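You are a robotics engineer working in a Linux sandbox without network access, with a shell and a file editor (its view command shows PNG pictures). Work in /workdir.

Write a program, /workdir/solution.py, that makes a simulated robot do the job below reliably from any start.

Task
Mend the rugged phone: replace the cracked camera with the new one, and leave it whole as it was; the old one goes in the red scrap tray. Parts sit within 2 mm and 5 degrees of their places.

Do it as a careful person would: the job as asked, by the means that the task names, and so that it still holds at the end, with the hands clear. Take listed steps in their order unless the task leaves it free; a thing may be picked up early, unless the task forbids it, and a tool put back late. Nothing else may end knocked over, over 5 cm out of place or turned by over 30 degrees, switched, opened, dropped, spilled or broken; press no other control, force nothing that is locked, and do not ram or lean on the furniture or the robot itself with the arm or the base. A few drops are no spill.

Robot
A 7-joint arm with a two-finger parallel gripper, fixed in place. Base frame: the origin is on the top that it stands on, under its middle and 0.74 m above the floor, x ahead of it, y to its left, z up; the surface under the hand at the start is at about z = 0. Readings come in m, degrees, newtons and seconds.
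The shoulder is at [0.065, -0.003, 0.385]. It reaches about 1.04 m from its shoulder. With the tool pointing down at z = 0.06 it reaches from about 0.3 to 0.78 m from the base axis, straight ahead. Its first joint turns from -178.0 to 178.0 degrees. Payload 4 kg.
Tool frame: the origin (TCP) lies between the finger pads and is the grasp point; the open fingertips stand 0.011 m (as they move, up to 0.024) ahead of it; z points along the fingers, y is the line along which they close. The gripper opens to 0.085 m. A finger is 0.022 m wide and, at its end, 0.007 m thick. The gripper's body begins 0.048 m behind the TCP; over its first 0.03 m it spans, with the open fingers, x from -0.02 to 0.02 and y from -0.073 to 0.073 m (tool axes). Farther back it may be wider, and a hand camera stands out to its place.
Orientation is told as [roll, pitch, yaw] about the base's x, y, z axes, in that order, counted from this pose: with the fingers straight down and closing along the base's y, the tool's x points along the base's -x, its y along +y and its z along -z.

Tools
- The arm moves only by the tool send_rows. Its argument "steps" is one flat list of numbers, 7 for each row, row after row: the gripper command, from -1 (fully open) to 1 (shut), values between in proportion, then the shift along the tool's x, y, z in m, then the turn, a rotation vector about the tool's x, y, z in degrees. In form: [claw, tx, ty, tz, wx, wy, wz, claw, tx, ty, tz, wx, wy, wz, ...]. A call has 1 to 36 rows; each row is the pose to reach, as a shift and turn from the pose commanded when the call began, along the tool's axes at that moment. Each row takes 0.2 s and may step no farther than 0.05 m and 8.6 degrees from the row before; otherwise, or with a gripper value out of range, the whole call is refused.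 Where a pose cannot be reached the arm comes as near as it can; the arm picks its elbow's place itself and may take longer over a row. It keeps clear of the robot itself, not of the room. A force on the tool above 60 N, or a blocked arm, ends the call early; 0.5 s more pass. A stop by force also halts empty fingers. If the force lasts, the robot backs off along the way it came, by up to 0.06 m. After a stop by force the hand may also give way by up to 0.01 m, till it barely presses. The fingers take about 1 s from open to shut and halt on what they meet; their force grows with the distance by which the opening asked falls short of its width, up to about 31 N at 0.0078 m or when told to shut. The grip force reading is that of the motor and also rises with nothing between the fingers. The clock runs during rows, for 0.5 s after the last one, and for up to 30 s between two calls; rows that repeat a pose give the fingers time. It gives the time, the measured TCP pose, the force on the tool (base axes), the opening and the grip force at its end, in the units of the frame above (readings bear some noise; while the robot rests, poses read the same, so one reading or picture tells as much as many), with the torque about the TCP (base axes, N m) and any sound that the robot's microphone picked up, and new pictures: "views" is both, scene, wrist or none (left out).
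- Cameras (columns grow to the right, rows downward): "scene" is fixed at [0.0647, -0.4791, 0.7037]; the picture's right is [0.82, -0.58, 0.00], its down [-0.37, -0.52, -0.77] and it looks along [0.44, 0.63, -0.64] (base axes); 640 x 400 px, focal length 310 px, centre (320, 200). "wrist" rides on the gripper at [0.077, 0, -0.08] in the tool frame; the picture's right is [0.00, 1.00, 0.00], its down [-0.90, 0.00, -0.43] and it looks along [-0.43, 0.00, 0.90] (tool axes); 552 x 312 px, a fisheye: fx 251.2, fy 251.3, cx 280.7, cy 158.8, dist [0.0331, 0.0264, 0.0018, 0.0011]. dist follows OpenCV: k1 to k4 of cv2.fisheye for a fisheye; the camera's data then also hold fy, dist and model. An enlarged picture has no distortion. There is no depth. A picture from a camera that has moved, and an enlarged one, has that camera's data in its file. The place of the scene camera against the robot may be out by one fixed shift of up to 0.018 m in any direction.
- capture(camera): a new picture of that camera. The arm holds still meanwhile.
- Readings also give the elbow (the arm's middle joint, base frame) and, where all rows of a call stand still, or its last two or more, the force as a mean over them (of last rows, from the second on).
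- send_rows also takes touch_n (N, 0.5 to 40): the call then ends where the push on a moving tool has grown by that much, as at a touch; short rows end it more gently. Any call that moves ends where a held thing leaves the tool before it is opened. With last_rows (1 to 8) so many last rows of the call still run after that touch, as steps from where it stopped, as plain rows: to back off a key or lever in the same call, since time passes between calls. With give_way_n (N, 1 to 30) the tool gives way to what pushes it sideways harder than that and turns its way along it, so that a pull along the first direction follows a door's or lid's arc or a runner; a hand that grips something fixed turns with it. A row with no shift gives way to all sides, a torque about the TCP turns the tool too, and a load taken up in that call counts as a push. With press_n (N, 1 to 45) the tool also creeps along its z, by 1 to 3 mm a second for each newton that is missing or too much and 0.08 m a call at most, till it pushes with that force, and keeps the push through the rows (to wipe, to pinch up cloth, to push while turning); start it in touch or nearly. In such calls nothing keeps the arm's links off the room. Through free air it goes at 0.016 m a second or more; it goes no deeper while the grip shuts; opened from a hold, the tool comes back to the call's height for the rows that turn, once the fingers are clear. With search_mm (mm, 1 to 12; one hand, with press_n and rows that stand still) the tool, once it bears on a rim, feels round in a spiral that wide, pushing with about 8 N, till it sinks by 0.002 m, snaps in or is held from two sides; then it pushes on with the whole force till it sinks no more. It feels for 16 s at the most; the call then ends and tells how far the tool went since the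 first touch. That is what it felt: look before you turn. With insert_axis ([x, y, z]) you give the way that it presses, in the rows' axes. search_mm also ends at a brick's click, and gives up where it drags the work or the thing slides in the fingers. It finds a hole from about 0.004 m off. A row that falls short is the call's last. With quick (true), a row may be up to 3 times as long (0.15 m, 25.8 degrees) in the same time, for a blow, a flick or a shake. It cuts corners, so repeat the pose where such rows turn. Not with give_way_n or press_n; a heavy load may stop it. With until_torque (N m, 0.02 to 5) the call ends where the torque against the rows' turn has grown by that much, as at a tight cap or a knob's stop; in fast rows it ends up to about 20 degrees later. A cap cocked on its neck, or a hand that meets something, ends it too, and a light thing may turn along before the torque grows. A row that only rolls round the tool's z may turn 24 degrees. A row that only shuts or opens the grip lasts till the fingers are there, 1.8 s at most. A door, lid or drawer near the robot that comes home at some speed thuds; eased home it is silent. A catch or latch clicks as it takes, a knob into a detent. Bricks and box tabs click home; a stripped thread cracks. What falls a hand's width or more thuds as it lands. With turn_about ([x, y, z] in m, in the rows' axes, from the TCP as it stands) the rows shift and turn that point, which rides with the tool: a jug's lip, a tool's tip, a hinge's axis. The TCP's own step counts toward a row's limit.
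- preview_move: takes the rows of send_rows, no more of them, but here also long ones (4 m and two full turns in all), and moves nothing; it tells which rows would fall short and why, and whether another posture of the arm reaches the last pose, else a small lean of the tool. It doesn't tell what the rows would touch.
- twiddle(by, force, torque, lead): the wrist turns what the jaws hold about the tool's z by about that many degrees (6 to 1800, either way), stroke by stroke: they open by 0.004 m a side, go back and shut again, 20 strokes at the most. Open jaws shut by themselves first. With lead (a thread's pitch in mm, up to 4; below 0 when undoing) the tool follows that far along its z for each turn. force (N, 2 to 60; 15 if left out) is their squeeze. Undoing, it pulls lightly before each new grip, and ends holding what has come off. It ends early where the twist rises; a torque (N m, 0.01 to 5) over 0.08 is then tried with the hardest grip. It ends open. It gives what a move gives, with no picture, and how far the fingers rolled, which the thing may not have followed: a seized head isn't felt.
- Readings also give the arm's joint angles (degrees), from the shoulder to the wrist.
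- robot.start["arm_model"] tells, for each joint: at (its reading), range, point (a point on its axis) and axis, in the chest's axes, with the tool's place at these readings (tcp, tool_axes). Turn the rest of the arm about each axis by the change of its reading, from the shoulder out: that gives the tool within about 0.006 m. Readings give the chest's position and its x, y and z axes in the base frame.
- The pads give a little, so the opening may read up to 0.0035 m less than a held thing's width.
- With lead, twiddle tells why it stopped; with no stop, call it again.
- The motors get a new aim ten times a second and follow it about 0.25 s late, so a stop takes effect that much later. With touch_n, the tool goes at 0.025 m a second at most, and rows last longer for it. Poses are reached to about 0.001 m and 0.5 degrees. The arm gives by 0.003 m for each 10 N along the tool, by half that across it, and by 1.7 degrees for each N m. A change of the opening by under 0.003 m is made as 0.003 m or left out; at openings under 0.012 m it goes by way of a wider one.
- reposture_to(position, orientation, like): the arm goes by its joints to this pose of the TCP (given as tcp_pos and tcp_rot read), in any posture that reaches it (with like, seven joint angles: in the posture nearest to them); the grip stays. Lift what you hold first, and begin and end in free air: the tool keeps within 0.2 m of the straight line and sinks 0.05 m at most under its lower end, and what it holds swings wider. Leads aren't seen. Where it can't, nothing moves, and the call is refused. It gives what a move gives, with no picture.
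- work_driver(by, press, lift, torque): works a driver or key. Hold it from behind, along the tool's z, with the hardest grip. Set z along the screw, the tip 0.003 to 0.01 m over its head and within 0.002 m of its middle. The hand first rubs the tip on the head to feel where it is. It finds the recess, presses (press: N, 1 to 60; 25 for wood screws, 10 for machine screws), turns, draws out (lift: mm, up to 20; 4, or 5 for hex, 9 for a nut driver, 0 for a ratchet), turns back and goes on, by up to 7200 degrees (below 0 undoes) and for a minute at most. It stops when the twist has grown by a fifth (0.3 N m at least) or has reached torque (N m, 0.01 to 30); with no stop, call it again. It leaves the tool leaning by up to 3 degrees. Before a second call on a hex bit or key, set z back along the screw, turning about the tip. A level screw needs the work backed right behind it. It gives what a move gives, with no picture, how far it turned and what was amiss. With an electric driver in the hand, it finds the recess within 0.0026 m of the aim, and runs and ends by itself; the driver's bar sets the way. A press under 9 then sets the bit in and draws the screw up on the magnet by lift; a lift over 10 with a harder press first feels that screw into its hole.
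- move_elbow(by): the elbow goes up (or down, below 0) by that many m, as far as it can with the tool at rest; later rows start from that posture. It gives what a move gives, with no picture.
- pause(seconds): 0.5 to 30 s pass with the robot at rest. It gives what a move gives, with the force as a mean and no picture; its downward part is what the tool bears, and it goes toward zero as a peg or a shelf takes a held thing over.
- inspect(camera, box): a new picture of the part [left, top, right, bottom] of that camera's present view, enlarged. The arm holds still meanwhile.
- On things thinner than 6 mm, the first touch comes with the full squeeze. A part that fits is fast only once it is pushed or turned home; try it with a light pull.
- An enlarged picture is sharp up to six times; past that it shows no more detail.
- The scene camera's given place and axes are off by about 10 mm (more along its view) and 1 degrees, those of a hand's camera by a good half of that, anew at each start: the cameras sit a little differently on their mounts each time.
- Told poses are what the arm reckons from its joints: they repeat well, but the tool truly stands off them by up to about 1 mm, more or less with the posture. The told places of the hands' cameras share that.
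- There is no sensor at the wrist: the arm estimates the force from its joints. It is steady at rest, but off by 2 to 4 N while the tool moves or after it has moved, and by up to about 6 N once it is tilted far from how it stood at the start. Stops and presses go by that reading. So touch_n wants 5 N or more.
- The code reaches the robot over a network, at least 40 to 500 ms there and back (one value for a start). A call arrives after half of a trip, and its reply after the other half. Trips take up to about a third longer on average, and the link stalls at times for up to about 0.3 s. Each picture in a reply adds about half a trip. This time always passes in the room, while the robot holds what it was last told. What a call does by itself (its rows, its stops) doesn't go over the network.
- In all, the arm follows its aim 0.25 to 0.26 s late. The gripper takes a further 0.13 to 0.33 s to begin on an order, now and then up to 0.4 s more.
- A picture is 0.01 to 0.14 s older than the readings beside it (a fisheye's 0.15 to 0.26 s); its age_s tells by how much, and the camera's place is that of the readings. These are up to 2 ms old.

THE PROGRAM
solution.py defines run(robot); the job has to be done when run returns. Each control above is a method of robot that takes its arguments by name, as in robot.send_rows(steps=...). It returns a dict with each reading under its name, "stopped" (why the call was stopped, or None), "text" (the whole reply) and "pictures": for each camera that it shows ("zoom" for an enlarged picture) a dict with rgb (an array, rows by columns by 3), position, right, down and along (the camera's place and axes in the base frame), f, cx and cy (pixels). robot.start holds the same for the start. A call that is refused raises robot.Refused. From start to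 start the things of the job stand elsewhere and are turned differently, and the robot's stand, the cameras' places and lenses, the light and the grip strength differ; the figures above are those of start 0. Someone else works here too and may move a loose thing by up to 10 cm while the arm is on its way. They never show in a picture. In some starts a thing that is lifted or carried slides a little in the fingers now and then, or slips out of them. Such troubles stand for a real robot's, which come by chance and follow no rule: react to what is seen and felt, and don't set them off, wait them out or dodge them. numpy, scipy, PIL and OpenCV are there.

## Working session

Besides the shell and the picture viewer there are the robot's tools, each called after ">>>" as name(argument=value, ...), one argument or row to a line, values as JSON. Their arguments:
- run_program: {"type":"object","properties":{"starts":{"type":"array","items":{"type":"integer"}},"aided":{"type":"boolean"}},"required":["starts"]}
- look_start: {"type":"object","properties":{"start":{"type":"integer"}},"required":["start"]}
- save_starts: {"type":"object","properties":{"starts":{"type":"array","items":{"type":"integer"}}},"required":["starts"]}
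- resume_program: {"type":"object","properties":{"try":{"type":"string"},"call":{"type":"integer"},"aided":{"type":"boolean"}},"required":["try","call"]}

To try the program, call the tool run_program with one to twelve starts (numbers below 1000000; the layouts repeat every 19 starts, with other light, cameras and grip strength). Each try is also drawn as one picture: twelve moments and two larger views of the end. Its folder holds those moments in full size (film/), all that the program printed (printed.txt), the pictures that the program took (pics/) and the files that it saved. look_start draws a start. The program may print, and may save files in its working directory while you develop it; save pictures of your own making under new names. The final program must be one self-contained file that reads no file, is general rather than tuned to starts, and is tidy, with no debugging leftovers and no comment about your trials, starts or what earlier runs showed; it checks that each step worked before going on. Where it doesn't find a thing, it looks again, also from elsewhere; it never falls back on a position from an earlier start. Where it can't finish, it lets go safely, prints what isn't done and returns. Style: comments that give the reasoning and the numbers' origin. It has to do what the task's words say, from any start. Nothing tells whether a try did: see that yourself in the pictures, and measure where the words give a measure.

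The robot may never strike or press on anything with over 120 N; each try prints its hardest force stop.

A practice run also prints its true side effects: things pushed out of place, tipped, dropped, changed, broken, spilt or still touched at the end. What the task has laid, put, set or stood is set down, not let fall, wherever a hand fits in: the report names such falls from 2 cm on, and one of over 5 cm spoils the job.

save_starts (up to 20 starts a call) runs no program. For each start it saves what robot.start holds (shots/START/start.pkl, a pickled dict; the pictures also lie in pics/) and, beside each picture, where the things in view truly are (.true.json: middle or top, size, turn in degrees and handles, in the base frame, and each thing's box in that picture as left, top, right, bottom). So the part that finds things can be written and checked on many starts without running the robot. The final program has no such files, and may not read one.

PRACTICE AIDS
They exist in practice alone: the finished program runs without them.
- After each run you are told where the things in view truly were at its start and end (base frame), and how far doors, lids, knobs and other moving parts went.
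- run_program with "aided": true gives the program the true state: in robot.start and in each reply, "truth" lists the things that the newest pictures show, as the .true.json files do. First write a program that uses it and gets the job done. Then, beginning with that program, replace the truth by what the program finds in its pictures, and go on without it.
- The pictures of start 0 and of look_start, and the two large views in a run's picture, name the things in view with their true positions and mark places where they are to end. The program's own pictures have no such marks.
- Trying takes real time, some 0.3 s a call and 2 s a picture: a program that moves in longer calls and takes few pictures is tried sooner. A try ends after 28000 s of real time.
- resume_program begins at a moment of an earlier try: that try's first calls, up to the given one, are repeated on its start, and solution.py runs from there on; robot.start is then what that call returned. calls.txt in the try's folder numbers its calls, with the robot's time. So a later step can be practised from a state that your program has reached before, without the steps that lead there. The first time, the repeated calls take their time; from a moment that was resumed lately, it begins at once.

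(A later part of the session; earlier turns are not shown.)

```bash
cd /workdir && cat runs/018_start12/log.txt | head -120 && wc -l src/*.py
```

```text
== survey
== find_phone
1 send 3  t 1.2 [432.8 333.2 299.6 0.0 0.1 0.0] F [-1.5, 2.6, -0.9] w 85.1 j4,7 84.4 133.9   
2 send 8  t 3.5 [459.0 206.4 300.1 -37.5 0.1 0.0] F [-1.0, 2.0, 0.4] w 85.1 j4,7 95.1 115.0   
4    see cover [0.86, 0.68, 0.67] [530.48 142.17 22.11 -48.26 -0.49 0.25]  r90 1.7s
== calibrate
5 send 7  t 7.5 [-20.3 -0.2 170.0 -0.0 -0.2 0.0] F [-2.5, 1.2, -0.2] w 85.1 j4,7 97.4 114.9   
6    see cover [0.86, 0.66, 0.65] [-0.02 -3.61 21.32 -0.05 -0.97 0.06]  r30 0.1s
7 send 13  t 10.9 [0.2 -29.0 100.2 -79.8 0.1 -0.2] F [-0.8, 1.7, 1.5] w 85.1 j4,7 104.4 60.9   
8    see cover [0.82, 0.68, 0.66] [-2.22 -12.81 27.16 -0.08 0.34 0.51]  r30 0.1s
9 send 13  t 14.3 [-9.8 -10.6 84.8 -160.1 0.1 0.0] F [-2.1, 0.4, 3.4] w 85.1 j4,7 104.2 -3.3   
10    see cover [0.79, 0.71, 0.68, 0.74, 0.64, 0.56, 0.81, 0.7, 0.67] [0.59 0.51 26.70 0.05 0.07 -0.03]  r30 0.4s
11 send 22  t 20.1 [-0.8 -59.6 85.2 -0.2 -0.2 -0.1] F [-3.3, 0.8, 0.9] w 85.1 j4,7 111.2 116.4   
12 send 2  t 21.1 [1.0 -59.7 85.1 0.3 0.3 -0.2] F [-1.3, 3.6, 0.4] w 85.1 j4,7 110.8 117.2   
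13    see cover [0.81, 0.67, 0.64] [0.02 0.03 27.43 -0.01 -0.06 -0.04]  r30 0.1s
14 send 4  t 22.8 [14.5 -0.7 79.9 -0.4 -0.3 0.1] F [-0.8, 0.5, 1.1] w 85.1 j4,7 99.2 114.5   
15    see cover [0.89, 0.68, 0.67] [-0.10 -0.29 27.15 0.00 -0.15 -0.03]  r30 0.1s
16 send 2  t 25.1 [14.5 -0.7 80.1 -0.4 -0.3 0.1] F [-1.0, 0.5, 1.2] w 19.8 j4,7 99.3 114.5   
17 send 3  t 26.2 [20.0 0.4 66.9 0.1 0.2 0.0] F [-3.0, 0.4, 1.6] w 19.8 j4,7 98.3 116.9   
18 send 12 {'touch_n': 6} t 28.8 [19.7 0.1 60.9 0.1 0.2 0.0] F [-1.7, 0.4, 4.8] w 19.8 j4,7 98.3 116.8 stopped in row 10: the force on the tool changed  
19 send 3  t 29.9 [19.9 0.2 76.0 0.1 0.2 0.0] F [-0.7, 2.5, -0.6] w 19.8 j4,7 98.3 116.6   
mount [-4.09 -5.53 -9.91 0.34 -0.23 0.67] sag -0.2 phone [516.02 145.26 0.00 -48.74 0.00 0.00]
== find new camera
20 send 2  t 32.4 [19.9 -0.0 75.8 0.1 0.2 0.0] F [-0.6, 2.4, -0.6] w 85.1 j4,7 98.3 116.6   
21 send 7  t 34.4 [10.3 119.8 200.7 0.1 0.1 0.2] F [-1.0, -0.5, 0.1] w 85.1 j4,7 69.8 111.2   
22    see new camera [0.84, 0.43, 0.27] [44.94 105.51 13.50 0.02 0.44 0.55]  r130 0.8s
23 send 6  t 37.1 [74.9 105.3 79.5 -0.4 -0.2 -0.0] F [-2.0, 0.8, 2.1] w 85.1 j4,7 70.1 115.8   
24    see new camera [0.9, 0.22, 0.36] [44.77 104.92 14.16 0.01 0.46 0.02]  r25 0.2s
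== find scrap tray
25 send 6  t 39.2 [7.7 120.1 200.4 0.1 0.1 0.1] F [-1.7, 0.0, 0.5] w 85.1 j4,7 69.9 110.5   
26    see scrap tray [0.51, 0.42, 0.64, 0.81, 0.57, 0.42, 0.39, 0.45, 0.47] None  r130 0.6s
27 send 9  t 42.4 [7.9 -120.1 200.7 0.1 -0.1 -0.2] F [-1.2, -0.5, -0.3] w 85.1 j4,7 116.6 121.9   
28    see scrap tray [0.75, 0.41, 0.44, 0.81, 0.36, 0.11] [38.31 -148.71 9.65 0.01 0.05 0.00]  r130 0.4s
29 send 5  t 44.4 [50.5 -149.0 129.9 0.1 -0.1 -0.2] F [-1.8, 1.9, 1.0] w 85.1 j4,7 119.4 128.3   
30    see scrap tray [0.29, 0.14, 0.38, 0.41, 0.36, 0.2, 0.69, 0.39, 0.41] [40.04 -149.70 4.24 0.02 0.06 0.03]  r25 0.4s
31 send 10  t 47.6 [-155.1 -29.3 250.8 0.0 0.1 0.3] F [-1.4, 0.5, 3.0] w 85.1 j4,7 107.1 96.2   
PRINT Done: finding the phone and its parts.
== take_off cover
== find cover
33 send 9  t 50.1 [18.2 -0.3 130.2 -0.4 -0.1 0.0] F [-1.3, 1.5, -1.1] w 85.1 j4,7 98.1 116.5   
34    see cover [0.86, 0.7, 0.66] [-0.34 -0.81 26.51 0.02 -0.31 -0.05]  r25 0.8s
== pick cover
== best_grip cover
   -> best_grip [0 0 0]
35 send 4  t 52.5 [-1.0 -2.2 68.1 0.1 0.0 -0.1] F [-0.8, 0.3, 2.5] w 85.1 j4,7 100.5 114.6   
36 send 2  t 54.3 [-1.0 -2.2 68.1 0.1 0.0 -0.1] F [-0.8, 0.4, 2.5] w 66.6 j4,7 100.5 114.6   
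37    see cover [0.88, 0.67, 0.48] [-0.01 -0.32 27.11 0.02 0.01 -0.03]  r8 0.1s
38 send 6 {'touch_n': 8} t 56.3 [0.3 0.5 49.0 0.1 0.1 -0.1] F [-2.0, -0.5, 2.9] w 66.6 j4,7 99.8 114.4   
39 send 2  t 58.4 [0.3 0.2 49.4 0.1 0.1 -0.1] F [-1.5, 1.9, 3.6] w 57.9 j4,7 99.8 114.4   
40 send 9  t 60.8 [0.6 1.0 61.1 0.1 0.1 -0.0] F [-1.6, 1.2, 0.0] w 57.9 j4,7 99.9 114.3  HEARD pop 
41    see cover [0.95, 0.64, 0.66] [0.04 0.69 38.78 -0.01 0.02 0.11] hand [-0.52 -0.36 -22.32 -0.14 -0.08 0.11] r10 0.1s
== put_down
42 send 3  t 62.3 [0.4 0.5 64.4 0.1 0.1 -0.0] F [-2.2, 1.1, -0.8] w 57.9 j4,7 100.0 114.2   
43 send 12  t 65.3 [-187.4 0.1 64.1 0.0 0.1 0.0] F [-1.0, 0.3, 1.2] w 57.9 j4,7 108.4 96.1   
44    see cover [0.92, 0.65, 0.67] [-187.81 -0.24 41.78 0.00 0.03 0.13] hand [-0.37 -0.34 -22.32 -0.04 -0.07 0.13] r10 0.1s
== lower_onto
45 send 11 {'touch_n': 7} t 68.3 [-188.0 1.1 32.5 0.1 0.1 -0.0] F [-1.7, 2.3, 1.0] w 57.9 j4,7 107.8 95.8   
46 send 16 {'touch_n': 6} t 71.8 [-188.2 0.8 22.5 0.1 0.1 -0.1] F [-1.7, 2.6, 0.2] w 57.9 j4,7 107.6 95.7 stopped in row 14: the force on the tool changed  
   -> lower_onto -4.87
== let_go
47 send 2  t 73.1 [-188.1 0.8 22.5 0.0 0.1 -0.1] F [-1.3, 2.6, -0.1] w 65.9 j4,7 107.6 95.6   
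48 send 5  t 74.7 [-188.2 0.7 44.3 0.1 0.1 -0.1] F [-2.1, 2.2, 0.5] w 65.9 j4,7 108.0 95.2   
49    see cover [0.89, 0.67, 0.7] [-188.60 0.39 0.40 0.04 -0.01 -0.03]  r8 0.1s
PRINT Done: taking off the cover.
== take_off camera guard
== find camera guard
50 send 2  t 76.5 [-188.2 0.7 44.3 0.1 0.1 -0.1] F [-2.2, 2.3, 0.5] w 85.1 j4,7 108.0 95.2   
51 send 5  t 78.1 [-188.2 0.8 66.2 0.1 0.1 -0.1] F [-4.1, 3.0, 0.1] w 85.1 j4,7 108.2 94.8   
52 send 10  t 80.7 [72.9 -0.3 79.9 0.1 0.1 -0.1] F [-2.3, 1.4, 1.6] w 85.1 j4,7 92.8 119.3   
53    see camera guard [0.89, 0.41, 0.44] [38.09 -0.08 28.43 0.06 0.48 -0.08]  r25 0.3s
== pick camera guard
== best_grip camera guard
   -> best_grip [0 0 0]
54 send 4  t 82.7 [37.7 -0.1 73.6 0.1 0.1 -0.0] F [-0.2, -0.2, -0.7] w 85.1 j4,7 96.6 117.5   
55 send 2  t 84.3 [37.7 -0.1 73.4 -0.4 0.1 0.0] F [-2.2, -0.4, 1.5] w 41.6 j4,7 96.6 117.2   
56    see camera guard [0.89, 0.33, 0.39] [38.02 -0.10 27.17 -0.01 0.10 0.00]  r8 0.1s
57 send 7 {'touch_n': 8} t 86.5 [38.2 -0.2 51.9 0.1 -0.4 0.0] F [-1.4, 1.0, 1.9] w 41.6 j4,7 96.8 117.0   
58 send 2  t 88.1 [38.3 0.2 52.2 0.1 -0.4 0.1] F [-0.3, 0.4, 2.1] w 33.6 j4,7 96.8 117.0   
59 send 9  t 90.5 [37.9 -0.1 63.7 0.1 -0.4 0.0] F [-2.6, 2.2, -1.4] w 33.6 j4,7 96.9 116.8  HEARD pop 
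60    see camera guard [0.8, 0.35, 0.37] [37.59 -0.55 38.89 -0.12 0.23 -0.40] hand [-0.46 -0.42 -24.80 -0.26 0.63 -0.40] r10 0.1s
== put_down
61 send 3  t 92.1 [37.9 0.0 67.7 0.1 -0.4 0.0] F [-1.5, 1.4, 1.3] w 33.6 j4,7 96.9 116.8   
62 send 8  t 94.2 [-16.0 103.8 66.7 0.1 -0.3 0.4] F [-2.7, 0.8, 0.3] w 33.6 j4,7 79.9 107.7   
63    see camera guard [0.89, 0.31, 0.86] [-16.65 103.80 42.00 -0.21 0.11 0.13] hand [-0.81 -0.15 -24.69 -0.35 0.40 -0.27] r10 0.1s
== lower_onto
64 send 11 {'touch_n': 7} t 97.3 [-15.5 104.4 34.3 0.6 -0.3 0.4] F [-1.4, 0.2, 0.8] w 33.6 j4,7 79.4 109.0   
65 send 16 {'touch_n': 6} t 99.5 [-15.0 104.7 30.2 0.6 -0.3 0.4] F [-1.9, 0.4, 3.3] w 33.6 j4,7 79.2 108.9 stopped in row 8: the force on the tool changed   
   -> lower_onto 0.45
== let_go
66 send 2  t 100.9 [-15.0 104.8 30.2 0.6 -0.3 0.4] F [-1.6, 0.5, 2.8] w 41.9 j4,7 79.1 108.9   
67 send 5  t 102.5 [-14.9 105.3 52.1 0.6 -0.3 0.4] F [-2.3, -0.1, -0.3] w 41.9 j4,7 79.4 108.7   
68    see camera guard [0.89, 0.91, 0.91] [-15.73 104.61 5.11 0.61 0.19 0.10]  r8 0.1s
PRINT Done: taking off the guard.
== scrap cracked camera
== find scrap tray
69 send 2  t 104.5 [-14.9 105.3 51.9 0.6 -0.3 0.4] F [-2.2, -0.1, -0.2] w 85.1 j4,7 79.3 108.7   
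70 send 4  t 105.9 [-15.1 105.0 66.5 0.6 -0.3 0.4] F [-1.4, 2.1, -0.4] w 85.1 j4,7 79.5 108.6   
71 send 10  t 108.5 [49.6 -149.9 130.7 -0.4 -0.1 0.1] F [-3.9, 3.0, 0.4] w 85.1 j4,7 119.9 127.0   
72    see scrap tray [0.68, 0.42, 0.39, 0.45, 0.21, 0.21, 0.33, 0.24, 0.25] [40.26 -149.50 3.90 0.20 0.07 0.03]  r25 0.3s
== find cracked camera
73 send 7  t 111.0 [70.8 -0.2 78.6 0.2 0.0 0.0] F [-2.9, 0.7, 0.1] w 85.1 j4,7 93.1 119.0   
74    see cracked camera [0.94, 0.38, 0.33] [38.36 -0.25 26.93 0.02 -3.17 0.17]  r25 0.2s
== pick cracked camera
== best_grip cracked camera
   -> best_grip [0 0 0]
75 send 3  t 112.6 [38.9 -0.3 72.7 0.1 -0.1 0.0] F [0.1, 2.2, 0.6] w 85.1 j4,7 96.7 115.8   
76 send 2  t 114.4 [39.0 -0.4 72.5 0.1 -0.1 0.0] F [0.1, 2.2, 0.5] w 33.9 j4,7 96.7 115.9   
77    see cracked camera [0.89, 0.33, 0.36] [38.10 -0.19 27.29 -0.20 0.24 -0.19]  r8 0.1s
78 send 7 {'touch_n': 8} t 116.6 [37.8 0.2 52.2 -0.4 0.0 0.0] F [-0.7, 1.5, 1.4] w 33.9 j4,7 96.5 115.1   
79 send 2  t 118.2 [37.7 -0.0 52.4 -0.4 0.0 0.0] F [-1.9, 1.3, 1.9] w 25.9 j4,7 96.5 115.1  HEARD pop 
80 send 9  t 120.6 [37.6 -0.2 64.6 -0.4 0.0 0.0] F [-1.7, 2.1, -0.2] w 25.9 j4,7 96.7 116.6   
81    see cracked camera [0.89, 0.33, 0.34] [37.95 -0.22 39.76 -0.15 -0.06 0.03] hand [0.36 -0.07 -24.83 0.21 -0.06 0.03] r10 0.1s
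82 send 3  t 122.0 [37.7 -0.1 66.5 -0.4 0.0 0.0] F [-1.0, 1.8, -1.0] w 25.9 j4,7 96.7 116.5   
83 send 10  t 124.6 [39.8 -149.1 67.1 -0.4 -0.1 -0.3] F [-0.3, 2.9, -0.8] w 25.9 j4,7 121.3 122.4   
84    see cracked camera [0.89, 0.34, 0.29] [40.44 -149.54 42.04 -0.07 -0.07 -0.21] hand [0.59 -0.30 -25.06 0.29 0.02 0.09] r10 0.1s
== lower_onto
85 send 10 {'touch_n': 7} t 127.3 [39.5 -149.1 38.2 -0.4 0.0 0.1] F [-1.7, 0.3, 1.8] w 25.9 j4,7 121.3 122.0   
86 send 16 {'touch_n': 6} t 129.7 [39.2 -149.1 34.4 -0.4 0.0 0.1] F [-0.8, 1.3, 1.7] w 25.9 j4,7 121.2 121.8 stopped in row 9: the force on the tool changed   
   -> lower_onto 1.4
== let_go
   81 src/a_head.py
   84 src/b_things.py
  196 src/c_sight.py
  141 src/d_arm.py
  466 src/e_job.py
   45 src/z_debug.py
 1013 total
```

```bash
cd /workdir && cat src/a_head.py src/b_things.py src/c_sight.py
```

```text
"""Replace the cracked camera of the rugged phone.

The leaflet builds the phone up as camera, guard, cover. So the cover and the
guard come off and are laid aside, the cracked camera goes into the scrap tray,
and the new camera, the guard and the cover are pushed home in that order.

The fits leave about 0.4 mm of play, and the hand camera sits several mm off
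its told place. So that camera is first calibrated on the cover, and each part
is then measured in the fingers and against its seat by fitting its edges.

Units are mm, degrees and newtons. A pose is a 4 x 4 matrix in the base frame.
A thing's own frame has its origin in the middle of its foot, z up, and x along
the phone toward the camera's end. The "hand" is the tool frame turned over in
the same way: z up, x away from the hand camera, y the line of closing.
"""

from dataclasses import dataclass, replace
from itertools import product

import cv2
import numpy as np
from scipy.optimize import least_squares
from scipy.spatial.transform import Rotation


class Setback(Exception):
    """A step did not work, but may on another attempt."""


class GiveUp(Exception):
    """The job cannot go on."""


# --------------------------------------------------------------------- poses

def pose(x=0.0, y=0.0, z=0.0, yaw=0.0, pitch=0.0, roll=0.0):
    out = np.eye(4)
    out[:3, :3] = Rotation.from_euler("ZYX", [yaw, pitch, roll], degrees=True).as_matrix()
    out[:3, 3] = x, y, z
    return out


def numbers(p):
    """x, y, z, yaw, pitch, roll: the inverse of pose()."""
    return np.r_[p[:3, 3], Rotation.from_matrix(p[:3, :3]).as_euler("ZYX", degrees=True)]


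def between(a, b):
    """Pose b as seen from pose a."""
    return np.linalg.solve(a, b)


def carry(p, points):
    """Points given in the frame p, told in the frame that p is given in."""
    return np.asarray(points, float) @ p[:3, :3].T + p[:3, 3]


def raised(p, by):
    return pose(z=by) @ p


def heading(p):
    return np.degrees(np.arctan2(p[1, 0], p[0, 0]))


def lean(p):
    return np.degrees(np.arccos(np.clip(p[2, 2], -1, 1)))


def level(p):
    return pose(*p[:3, 3], heading(p))


def wrap(angle):
    return (angle + 180) % 360 - 180


def unit(v):
    return v / np.maximum(np.linalg.norm(v, axis=-1, keepdims=True), 1e-9)


# -------------------------------------------------------------------- things
# Sizes are the things' own, measured in close-ups from several sides and, for
# the heights, by touch.

BOARD_TOP = 5.0         # the green board over the bench
PHONE_TOP = 37.0        # the shut cover, the highest thing on the board

BRIGHT, DARK = 1, -1    # how a face looks against what lies beyond its edge


def edges(xy, normals, z, shade, wall):
    """Rows of x, y, z, the way off the face (2), its shade, its wall's height.

    Where a wall of the face's own colour is in view, the contrast lies at the
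    wall's foot and not at its top.
    """
    return np.c_[xy, np.full(len(xy), z), normals, np.tile([shade, wall], (len(xy), 1))]


def oblong(x, length, width, z, shade, wall=0.0, corner=1.0, gap=1.5, hole=False):
    """The straight sides of a face, or of a hole in one, about (x, 0)."""
    rows = []
    for normal, out, span in (((1, 0), length, width), ((-1, 0), length, width),
                              ((0, 1), width, length), ((0, -1), width, length)):
        half = span / 2 - corner
        along = np.linspace(-half, half, max(2, round(2 * half / gap)))
        normals = np.tile(normal, (len(along), 1))
        xy = [x, 0] + normals * out / 2 + normals[:, ::-1] * along[:, None]
        rows.append(edges(xy, -normals if hole else normals, z, shade, wall))
    return np.vstack(rows)


def lens_pair(radius, z, shade, wall=0.0, hole=False):
    """Two discs or holes, 13 mm apart as the lenses are."""
    angle = np.radians(np.arange(5, 360, 10))
    normals = np.c_[np.cos(angle), np.sin(angle)]
    return np.vstack([edges([0, y] + radius * normals, -normals if hole else normals,
                            z, shade, wall) for y in (-6.5, 6.5)])


@dataclass(frozen=True, eq=False)
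class Thing:
    name: str
    size: tuple                 # along x, along y, up to the face that is matched
    edges: np.ndarray = None
    grain: float = None         # mm a pixel at which it is searched for
    period: int = 180           # the turn after which it looks the same
    blocks: tuple = None        # its shape, if no box: x, length, width, top of each step
    seat: tuple = None          # the place of its foot in the phone
    bite: float = 0.0           # height of the fingertips over its foot when held
    push: float = 0.0           # N that take it home, with a margin


CAMERA_EDGES = np.vstack([oblong(0, 13, 26, 5.0, BRIGHT, corner=1.5, gap=1),
                          lens_pair(4.65, 5.8, DARK, wall=0.6)])

# The rounded fingertips ride over whatever is under 2 mm high. So a bite of
# 1.2 mm clears the 1.5 mm frame round a camera, and takes 3.8 mm of the camera.
# The parts snap in at about 15, 17 and 26 N.
OLD_CAMERA = Thing("cracked camera", (13, 26, 5), CAMERA_EDGES, 0.5,
                   seat=(38, 0, 27.2), bite=1.2)
NEW_CAMERA = Thing("new camera", (13, 26, 5), CAMERA_EDGES, 0.5,
                   seat=(38, 0, 27.2), bite=1.2, push=22)
GUARD = Thing("camera guard", (20.6, 33.6, 7.2),
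              np.vstack([oblong(0, 20.6, 33.6, 7.2, BRIGHT, corner=3, gap=1),
                         lens_pair(4.63, 7.2, BRIGHT, hole=True)]),
              0.5, seat=(38, 0, 27.2), bite=1.8, push=24)
COVER = Thing("cover", (122, 58, 10),
              np.vstack([oblong(0, 122, 58, 10, BRIGHT, wall=10, corner=10, gap=3)]
                        + [oblong(x, 3.15, 38.2, 10.25, DARK, wall=0.25, gap=3)
                           for x in range(-48, 7, 9)]),     # seven black ribs
              1.0, period=360, seat=(0, 0, 27.0), bite=2.5, push=36)
# The open phone is known by its battery's white label. Its frame lies on the
# bench, under the middle of the cover.
PHONE = Thing("phone", (164, 104, 33.1), oblong(-21.05, 54.05, 38, 33.1, BRIGHT, gap=1),
              1.0, period=360,      # holder, clamps, body, battery:
              blocks=((0, 164, 104, 19), (0, 148, 44, 24.5), (0, 122, 58, 27.2),
                      (-21, 61, 45, 33.1)))
TRAY = Thing("scrap tray", (70, 90, 20),
             oblong(0, 70, 90, 20, BRIGHT, wall=18, corner=10, gap=3),
             2.0, blocks=((0, 70, 90, 20), (0, 62, 82, 4)))      # rim, floor
FOAM = Thing("block under the new camera", (9, 21, 9))


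# --------------------------------------------------------------------- sight

class View:
    """A picture together with the pose of the camera that took it."""

    def __init__(self, picture, camera):
        self.picture = picture
        self.rgb = np.asarray(picture["rgb"], np.float32)
        self.camera = camera

    def project(self, points):
        p = self.picture
        v = (np.asarray(points, float) - self.camera[:3, 3]) @ self.camera[:3, :3]
        if p.get("model") == "fisheye":
            angle = np.arctan2(np.hypot(v[..., :1], v[..., 1:2]), v[..., 2:])
            bend = 1 + sum(k * angle ** (2 * i + 2) for i, k in enumerate(p["dist"]))
            xy = unit(v[..., :2]) * angle * bend
        else:
            xy = v[..., :2] / np.maximum(v[..., 2:], 1.0)
        # The told centre counts from the first pixel's corner, not its middle.
        return xy * [p["f"], p.get("fy", p["f"])] + [p["cx"] - 0.5, p["cy"] - 0.5]

    def shows(self, pixels):
        return np.all((pixels > 3) & (pixels < np.array(self.rgb.shape[1::-1]) - 4), axis=-1)

    def grey(self, thing):
        """Red, which is bright on the parts and dark on board and bench."""
        red, green, _ = cv2.split(cv2.GaussianBlur(self.rgb, (0, 0), 0.8))
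        # The tray's walls shade one another, so it goes by hue alone.
        return 150 * (red - green) / (red + green + 10) if thing is TRAY else red

    def colours(self, points):
        return sample(self.rgb, self.project(points)[None])[0]


def told_camera(picture):
    out = pose(*np.multiply(picture["position"], 1000))
    axes = np.column_stack([picture["right"], picture["down"], picture["along"]])
    out[:3, :3] = Rotation.from_matrix(axes).as_matrix()
    return out


def sample(image, pixels):
    return cv2.remap(image, np.clip(pixels, -9, 9999).astype(np.float32), None, cv2.INTER_CUBIC)


def grid(frame, radius, grain):
    """Points of a frame's xy plane; rows go along x and columns along y."""
    steps = np.arange(-round(radius / grain), round(radius / grain) + 1) * grain
    return carry(frame, np.stack(np.meshgrid(steps, steps, [0], indexing="ij"), -1)[:, :, 0])


def visible_edges(thing, eye):
    """Edge points as they show from eye (thing's frame), and their ways bright to dark."""
    points = thing.edges[:, :3].copy()
    normals = np.c_[thing.edges[:, 3:5], np.zeros(len(points))]
    facing = np.sum((eye - points) * normals, axis=1) > 0
    points[facing, 2] -= thing.edges[facing, 6]
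    return points, normals * thing.edges[:, 5:6]


def match(view, thing, guess, radius, swing, tilt, count=3):
    """The likeliest poses within radius and swing of guess, in guess's plane.

    The picture is redrawn as from straight above, and the directions of its
    gradients, which do not depend on the light, are compared with the edges'.
    tilt is the pitch and roll of the thing out of that plane.
    """
    grain, top = max(thing.grain, radius / 170), thing.size[2]     # no finer than the picture
    half = int((np.hypot(*thing.edges[:, :2].T).max() + top / 2 + 4) / grain)
    pixels = view.project(grid(guess @ pose(z=top), radius + half * grain, grain / 2))
    plan = cv2.GaussianBlur(sample(view.grey(thing), pixels), (0, 0), 1.6)[::2, ::2]
    seen = cv2.erode(view.shows(pixels)[::2, ::2].astype(np.uint8), np.ones((5, 5)))
    slope = -np.dstack(np.gradient(plan)) * seen[..., None]
    slope /= np.linalg.norm(slope, axis=2, keepdims=True) + 4    # 4 grey levels: noise

    step = np.degrees(3 / half)     # moves the outermost edge by under 3 pixels
    swing = swing if any(tilt) else min(swing, thing.period / 2)
    tilted = pose(0, 0, top, 0, *tilt) @ pose(z=-top)
    eye = between(guess, view.camera)[:3, 3]
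    best = best_yaw = -1.0
    for yaw in np.linspace(-swing, swing, 2 * int(np.ceil(swing / step)) + 1):
        turn = pose(yaw=yaw) @ tilted
        points, normals = visible_edges(thing, carry(np.linalg.inv(turn), eye))
        points, normals = carry(turn, points), normals @ turn[:3, :3].T
        points = eye + (points - eye) * (top - eye[2]) / (points[:, 2:] - eye[2])
        cells = np.clip(np.round(points[:, :2] / grain), -half, half).astype(int) + half
        stencil = np.zeros((2 * half + 1, 2 * half + 1, 2), np.float32)
        np.add.at(stencil, tuple(cells.T), normals[:, :2] / len(points))
        score = cv2.matchTemplate(slope, stencil, cv2.TM_CCORR)
        best_yaw, best = np.where(score > best, yaw, best_yaw), np.maximum(score, best)

    found, middle = [], len(best) // 2
    while len(found) < count and best.max() > 0.2:
        i, j = np.unravel_index(best.argmax(), best.shape)
        step = pose((i - middle) * grain, (j - middle) * grain, 0, best_yaw[i, j])
        found.append(guess @ step @ tilted)
        cv2.circle(best, (int(j), int(i)), 6, -1, -1)
    return found


def trace(view, grey, where, points, normals, reach):
    """Seek each edge within reach pixels: where, which way, and whether it is there."""
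    pixels, along, beyond = (view.project(carry(where, points + 0.1 * way))
                             for way in (0, np.cross([0, 0, 1], normals), normals))
    across = unit(along - pixels)[:, ::-1] * [1, -1]
    across *= np.sign(np.sum((beyond - pixels) * across, axis=1))[:, None]
    steps = np.arange(-np.ceil(reach), np.ceil(reach) + 0.1, 0.5)
    profile = sample(grey, pixels[:, None] + steps[:, None] * across[:, None])
    fall = profile[:, :-2] - profile[:, 2:]
    peak = 1 + np.argmax((fall * np.exp(-0.5 * (steps[1:-1] / reach) ** 2))[:, 1:-1], axis=1)
    a, b, c = (fall[np.arange(len(peak)), peak + i] for i in (-1, 0, 1))
    shift = steps[peak + 1] + np.clip((a - c) / np.minimum(a - 2 * b + c, -1e-6), -1, 1) / 4
    clear = (b > 3) & (b >= a) & (b >= c) & view.shows(pixels)
    return pixels + shift[:, None] * across, across, clear


def fit(view, thing, guess, slack):
    """Draw a thing's edges onto the picture's: its pose and the share that agree.

    slack is the doubt in the guess's height (mm) and lean (degrees). A seventh
    unknown takes up that bright faces look a fraction of a pixel too large.
    """
    grey = view.grey(thing)
    points, normals = visible_edges(thing, between(guess, view.camera)[:3, 3])
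    scale = view.picture["f"] / between(view.camera, guess)[2, 3]    # pixels a mm
    doubt = np.array([10, 10, slack[0], 10, slack[1], slack[1], 0.1])
    usual = np.array([0, 0, 0, 0, 0, 0, 0.35])
    x = usual.copy()
    for grains in (2.5, 1.5, 1.0, 0.5, 0.5):
        reach = max(3.0, grains * thing.grain * scale)
        found, across, clear = trace(view, grey, guess @ pose(*x[:6]), points, normals, reach)

        def miss(x):
            drawn = view.project(carry(guess @ pose(*x[:6]), points))
            return np.sum((drawn - found) * across, axis=1) + x[6]

        slopes = np.column_stack([(miss(x + d) - miss(x)) * 100 for d in np.eye(7) / 100])
        for _ in range(4):
            error = miss(x)
            weighted = slopes.T * (clear / (1 + (5 * error / reach) ** 2))
            x -= np.linalg.solve(weighted @ slopes + np.diag(doubt ** -2.0),
                                 weighted @ error + (x - usual) / doubt ** 2)
    agree = clear & (np.abs(miss(x)) < max(1.0, 0.3 * thing.grain * scale))
    return guess @ pose(*x[:6]), agree.mean()


def has_its_colours(view, thing, where):
    """Tell apart things whose outlines are alike."""
    def colours(xy):
        return view.colours(carry(where, np.c_[xy, np.full(len(xy), thing.size[2])])).T + 1

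    def blueness(xy):
        red, _, blue = np.median(colours(xy), axis=1)
        return blue / red

    if thing is TRAY:       # red from rim to rim, and not the cover's orange
        red, green, blue = colours(list(product(range(-32, 33, 16), range(-40, 41, 10))))
        return np.mean((red > 1.5 * green) & (green < 2.2 * blue)) > 0.85
    if thing in (OLD_CAMERA, NEW_CAMERA, GUARD):
        face = blueness([(x, 0) for x in range(-5, 6)])     # gold 0.2, steel 0.7
        if thing is GUARD:
            return face < 0.42
        blue_rings = blueness(lens_pair(3.9, 0, DARK)[:, :2]) > 1.35 * face
        return face > 0.42 and blue_rings == (thing is NEW_CAMERA)
    return True


def is_green(rgb):
    red, green, blue = np.moveaxis(rgb, -1, 0)
    return (green > 1.15 * red) & (green > 1.15 * blue) & (green > 20)


def is_bare(view, points):
    """Which points of a grid lie on plain board or bench: both have little red."""
    pixels = view.project(points)
    logs = np.log(np.maximum(sample(cv2.GaussianBlur(view.rgb, (0, 0), 1.2), pixels), 0) + 10)
    hue = logs - logs.mean(axis=2, keepdims=True)   # stays the same in a shadow
    step = cv2.morphologyEx(hue, cv2.MORPH_GRADIENT, np.ones((3, 3))).max(axis=2)
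    return view.shows(pixels) & (hue[..., 0] < 0) & (step < 0.12)


def board_in(view):
    """The area and middle of the largest green patch within the arm's reach."""
    points = grid(pose(z=BOARD_TOP), 950, 5)
    green = is_green(sample(cv2.GaussianBlur(view.rgb, (0, 0), 1), view.project(points)))
    green &= np.hypot(points[..., 0], points[..., 1]) < 950
    green = cv2.morphologyEx(green.astype(np.uint8), cv2.MORPH_OPEN, np.ones((3, 3)))
    # The phone cuts the board in two; closing by 150 mm joins the halves.
    count, labels = cv2.connectedComponents(
        cv2.morphologyEx(green, cv2.MORPH_CLOSE, np.ones((31, 31))))
    patches = [points[(labels == i) & (green > 0)] for i in range(1, count)]
    patch = max(patches, key=len, default=[])
    return (25 * len(patch), patch.mean(axis=0)) if len(patch) else (0, None)
```

```bash
cd /workdir && cat src/d_arm.py src/z_debug.py build.sh ed.py
```

```text
# ----------------------------------------------------------------------- arm

FULL_OPENING = 85.0
FINGER_WIDTH, FINGER_THICKNESS = 22.0, 7.0
TO_TOOL = np.array([-1, 1, -1])     # hand axes to tool axes


def tip_length(opening):
    """From the TCP down to the fingertips, which swing on 57 mm links.

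    The offsets make it 11 mm when open and 24 mm when shut, as specified.
    """
    return np.sqrt(57.15 ** 2 - (opening / 2 - 5.7) ** 2) - 32.9


class Arm:
    """Moves and pictures in mm and in the hand's frame."""

    def __init__(self, robot):
        self.robot = robot
        self.reading = robot.start
        self.opening = FULL_OPENING     # as asked for; 0 is the full squeeze
        self.sounds = ""
        self.sag = 0.0                  # told height minus true height
        self.mount = np.eye(4)          # true hand camera as seen from the told one
        self.lens = robot.start["pictures"]["wrist"]
        self.stalk = between(self.hand, told_camera(self.lens))
        model = robot.start["arm_model"]
        joints = 1000 * np.add(model["point"], robot.start["chest position"])
        self.shoulder = np.r_[joints[0, :2], joints[1, 2]]
        self.span = np.linalg.norm(np.diff(joints[1::2], axis=0), axis=1).sum()
        self.hand_length = 1000 * np.linalg.norm(np.subtract(model["tcp"], model["point"][5]))

    @property
    def hand(self):
        x, y, z = np.multiply(self.reading["tcp_pos"], 1000)
        return pose(x, y, z - self.sag, *self.reading["tcp_rot"][::-1])

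    @property
    def width(self):
        return 1000 * self.reading["grip_width"]

    def bearing(self, p):
        x, y = p[:2, 3] - self.shoulder[:2]
        return np.degrees(np.arctan2(y, x))

    def wrist_roll(self, hand):
        """The last joint's angle at this pose, with the elbow straight up."""
        return wrap(180 + heading(hand) - self.bearing(hand))

    def reaches(self, hand, spare=10):
        """Whether the wrist gets there; 10 mm to spare keep the elbow bent by 20 degrees."""
        wrist = carry(hand, [0, 0, self.hand_length])
        return np.linalg.norm(wrist - self.shoulder) < self.span - spare

    def drawn_in(self, hand, spare=10):
        """The pose, shifted toward the robot as far as it takes to reach it."""
        inward = pose(*2 * unit(self.shoulder[:2] - hand[:2, 3]))
        while not self.reaches(hand, spare):
            hand = inward @ hand
        return hand

    def leaned_out(self, hand):
        """The pose, tipped about the fingertips as far as it takes to reach it."""
        tips = pose(*carry(hand, [0, 0, -tip_length(self.width)]), self.bearing(hand))
        for angle in np.arange(0, 35, 0.5):
            leaning = tips @ pose(pitch=-angle) @ between(tips, hand)
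            if self.reaches(leaning):
                return leaning
        raise GiveUp("a place is out of reach")

    def follow(self, path, **options):
        """Run through poses; True if the call was stopped on the way.

        Rows count from the commanded pose but are reckoned from the measured
        one, so each call also takes out the error that the last one left.
        """
        rows = []
        for hand in path:
            step = between(self.hand, hand)
            turn = Rotation.from_matrix(step[:3, :3]).as_rotvec(degrees=True)
            rows += [1 - 2 * self.opening / FULL_OPENING,
                     *(TO_TOOL * step[:3, 3] / 1000), *(TO_TOOL * turn)]
        self.reading = self.robot.send_rows(steps=[float(v) for v in rows], **options)
        self.sounds += f" {self.reading.get('heard', '')}"
        stopped = self.reading["stopped"] or ""
        if "left the tool" in stopped:
            raise Setback("the part slipped out of the fingers")
        if "out of reach" in self.reading["text"]:
            raise Setback("a pose was out of reach")
        if stopped and "touch_n" not in options:
            raise Setback(f"the arm was {stopped}")
        return bool(stopped)

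    def line(self, goal, stride):
        """Poses from here to goal, turning the way round that the wrist can."""
        start = numbers(self.hand)
        change = numbers(goal) - start
        change[3] = wrap(change[3])
        roll = self.reading["joint angles"][6]
        roll += wrap(self.wrist_roll(self.hand) - roll)
        roll += change[3] - wrap(self.bearing(goal) - self.bearing(self.hand))
        if abs(roll) > 195:     # up to there the arm makes do by swinging its elbow
            change[3] -= np.sign(roll) * 360
        count = int(max(np.linalg.norm(change[:3]) / stride, np.linalg.norm(change[3:]) / 7.5)) + 1
        return [pose(*(start + change * (i + 1) / count)) for i in range(count)]

    def move(self, goal, stride=35):
        """Go there by stride mm a row, and rest for two rows so that pictures are true."""
        path = [self.drawn_in(hand, 3) for hand in self.line(goal, stride)] + [goal] * 2
        for i in range(0, len(path), 22):   # keeps a call's turn under 180 degrees
            self.follow(path[i:i + 22])

    def feel(self, depth, force=6, stride=1.0):
        """Go down until the push has grown by force; False if it never does."""
        start = self.hand
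        count = min(34, int(np.ceil(depth / stride)))
        path = [raised(start, -depth * (i + 1) / count) for i in range(count)]
        return self.follow(path, touch_n=force)

    def grip(self, opening):
        if opening != self.opening:
            self.opening = min(opening, FULL_OPENING)
            self.follow([self.hand] * 2)

    def view(self, picture):
        return View(picture, raised(told_camera(picture), -self.sag) @ self.mount)

    def wide_view(self):
        return self.view(self.robot.capture(camera="wrist")["pictures"]["wrist"])

    def close_view(self, points):
        """An enlarged picture from the hand camera that takes in these points."""
        whole = View(self.lens, self.hand @ self.stalk @ self.mount)
        pixels, size = whole.project(points), np.array(whole.rgb.shape[1::-1])
        low = np.clip(pixels.min(axis=0), 0, size - 40)
        high = np.clip(pixels.max(axis=0), low + 40, size)
        reply = self.robot.inspect(camera="wrist", box=[int(v) for v in (*low, *high)])
        return self.view(reply["pictures"]["zoom"])




# ---- development hooks (not part of the final program)
import pickle as _pk, time as _time, builtins as _b, traceback as _tb
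_LOG=open('log.txt','w'); _S={'n':0,'job':None}; _REC=[]; _FITS=[]
def _log(*a): _b.print(*a,file=_LOG,flush=True)
def print(*a): _b.print(*a); _log('PRINT',*a)
def _f(v,n=1): return '['+' '.join(f'{x:.{n}f}' for x in v)+']'
def _rel(p):
    j=_S['job']; return numbers(between(j.where[PHONE],p)) if j and PHONE in j.where else numbers(p)
class _Spy:
    def __init__(s,r): s._r=r; s.start=r.start; s.Refused=r.Refused
    def __getattr__(s,name):
        def call(**kw):
            rep=getattr(s._r,name)(**kw); _S['n']+=1
            if 'truth' in rep: _S['truth']=rep['truth']
            if 'tcp_pos' in rep:
                j=_S['job']; h=pose(*(np.array(rep['tcp_pos'])*1e3-[0,0,j.arm.sag]),*rep['tcp_rot'][::-1])
                _log(_S['n'],name[:4],len(kw.get('steps',[]))//7,{k:v for k,v in kw.items() if k!='steps'} or '','t',rep['t'],_f(_rel(h)),'F',rep['ft_force'],'w',round(rep['grip_width']*1e3,1),'j4,7',rep['joint angles'][3],rep['joint angles'][6],(rep['stopped'] or '')[:48],'HEARD '+rep['heard'] if rep.get('heard') else '','REACH' if 'out of reach' in rep['text'] else '')
            return rep
        return call
_fit=fit
def fit(view,thing,guess,slack,*a,**k):
    r=_fit(view,thing,guess,slack,*a,**k); _FITS.append((_S['n'],thing.name,view.camera,guess,slack,r[0],r[1])); _S.setdefault('q',[]).append(round(float(r[1]),2)); return r
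_recognise=recognise
def recognise(view,thing,*a,**k):
    self=_S['job']; _S['q']=[]; t=_time.process_time(); r=_recognise(view,thing,*a,**k)
    _log(_S['n'],'   see',thing.name,_S['q'],None if r is None else _f(_rel(r),2),'hand '+_f(numbers(between(self.arm.hand,r)),2) if r is not None and self.held and self.held.name==thing.name else '',f'r{a[1]} {_time.process_time()-t:.1f}s'); return r
def _wrap(name):
    f=getattr(Repair,name)
    def g(self,*a,**k):
        _S['job']=self
        _log('==',name,*[x.name for x in a if isinstance(x,Thing)]); r=f(self,*a,**k)
        if name=='calibrate': _log('mount',_f(numbers(self.arm.mount),2),'sag',round(self.arm.sag,2),'phone',_f(numbers(self.where[PHONE]),2))
        if name=='survey': _pk.dump((self.overview.picture,self.overview.camera,{t.name:p for t,p in self.where.items()}),open('survey.pkl','wb'))
        if name in('best_grip','lower_onto','proud'): _log('   ->',name,np.round(r,2))
        return r
    setattr(Repair,name,g)
for _n in 'survey find_phone calibrate pick find take_off scrap fit_in put_down let_go recover best_grip lower_onto proud press withdraw turn_over nudge'.split():
    if hasattr(Repair,_n): _wrap(_n)
_run=run
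def run(robot):
    try: _run(_Spy(robot))
    except Exception: _log(_tb.format_exc()); raise
    finally: _pk.dump(_FITS,open('fits.pkl','wb'))
#!/bin/bash
cd /workdir; cat src/[a-e]_*.py > lib.py; cp lib.py solution.py
[ "$1" = final ] || cat $1 src/z_debug.py >> solution.py
python3 -c "import lib"
def sub(f,a,b):
    f='/workdir/src/'+{'a':'a_head','b':'b_things','c':'c_sight','d':'d_arm','e':'e_job','z':'z_debug'}[f]+'.py'
    s=open(f).read(); assert s.count(a)==1,(f,a,s.count(a)); open(f,'w').write(s.replace(a,b))
def cut(f,a,b,new):
    f='/workdir/src/'+{'a':'a_head','b':'b_things','c':'c_sight','d':'d_arm','e':'e_job','z':'z_debug'}[f]+'.py'
    s=open(f).read(); i=s.index(a); j=s.index(b,i); open(f,'w').write(s[:i]+new+s[j:])
```

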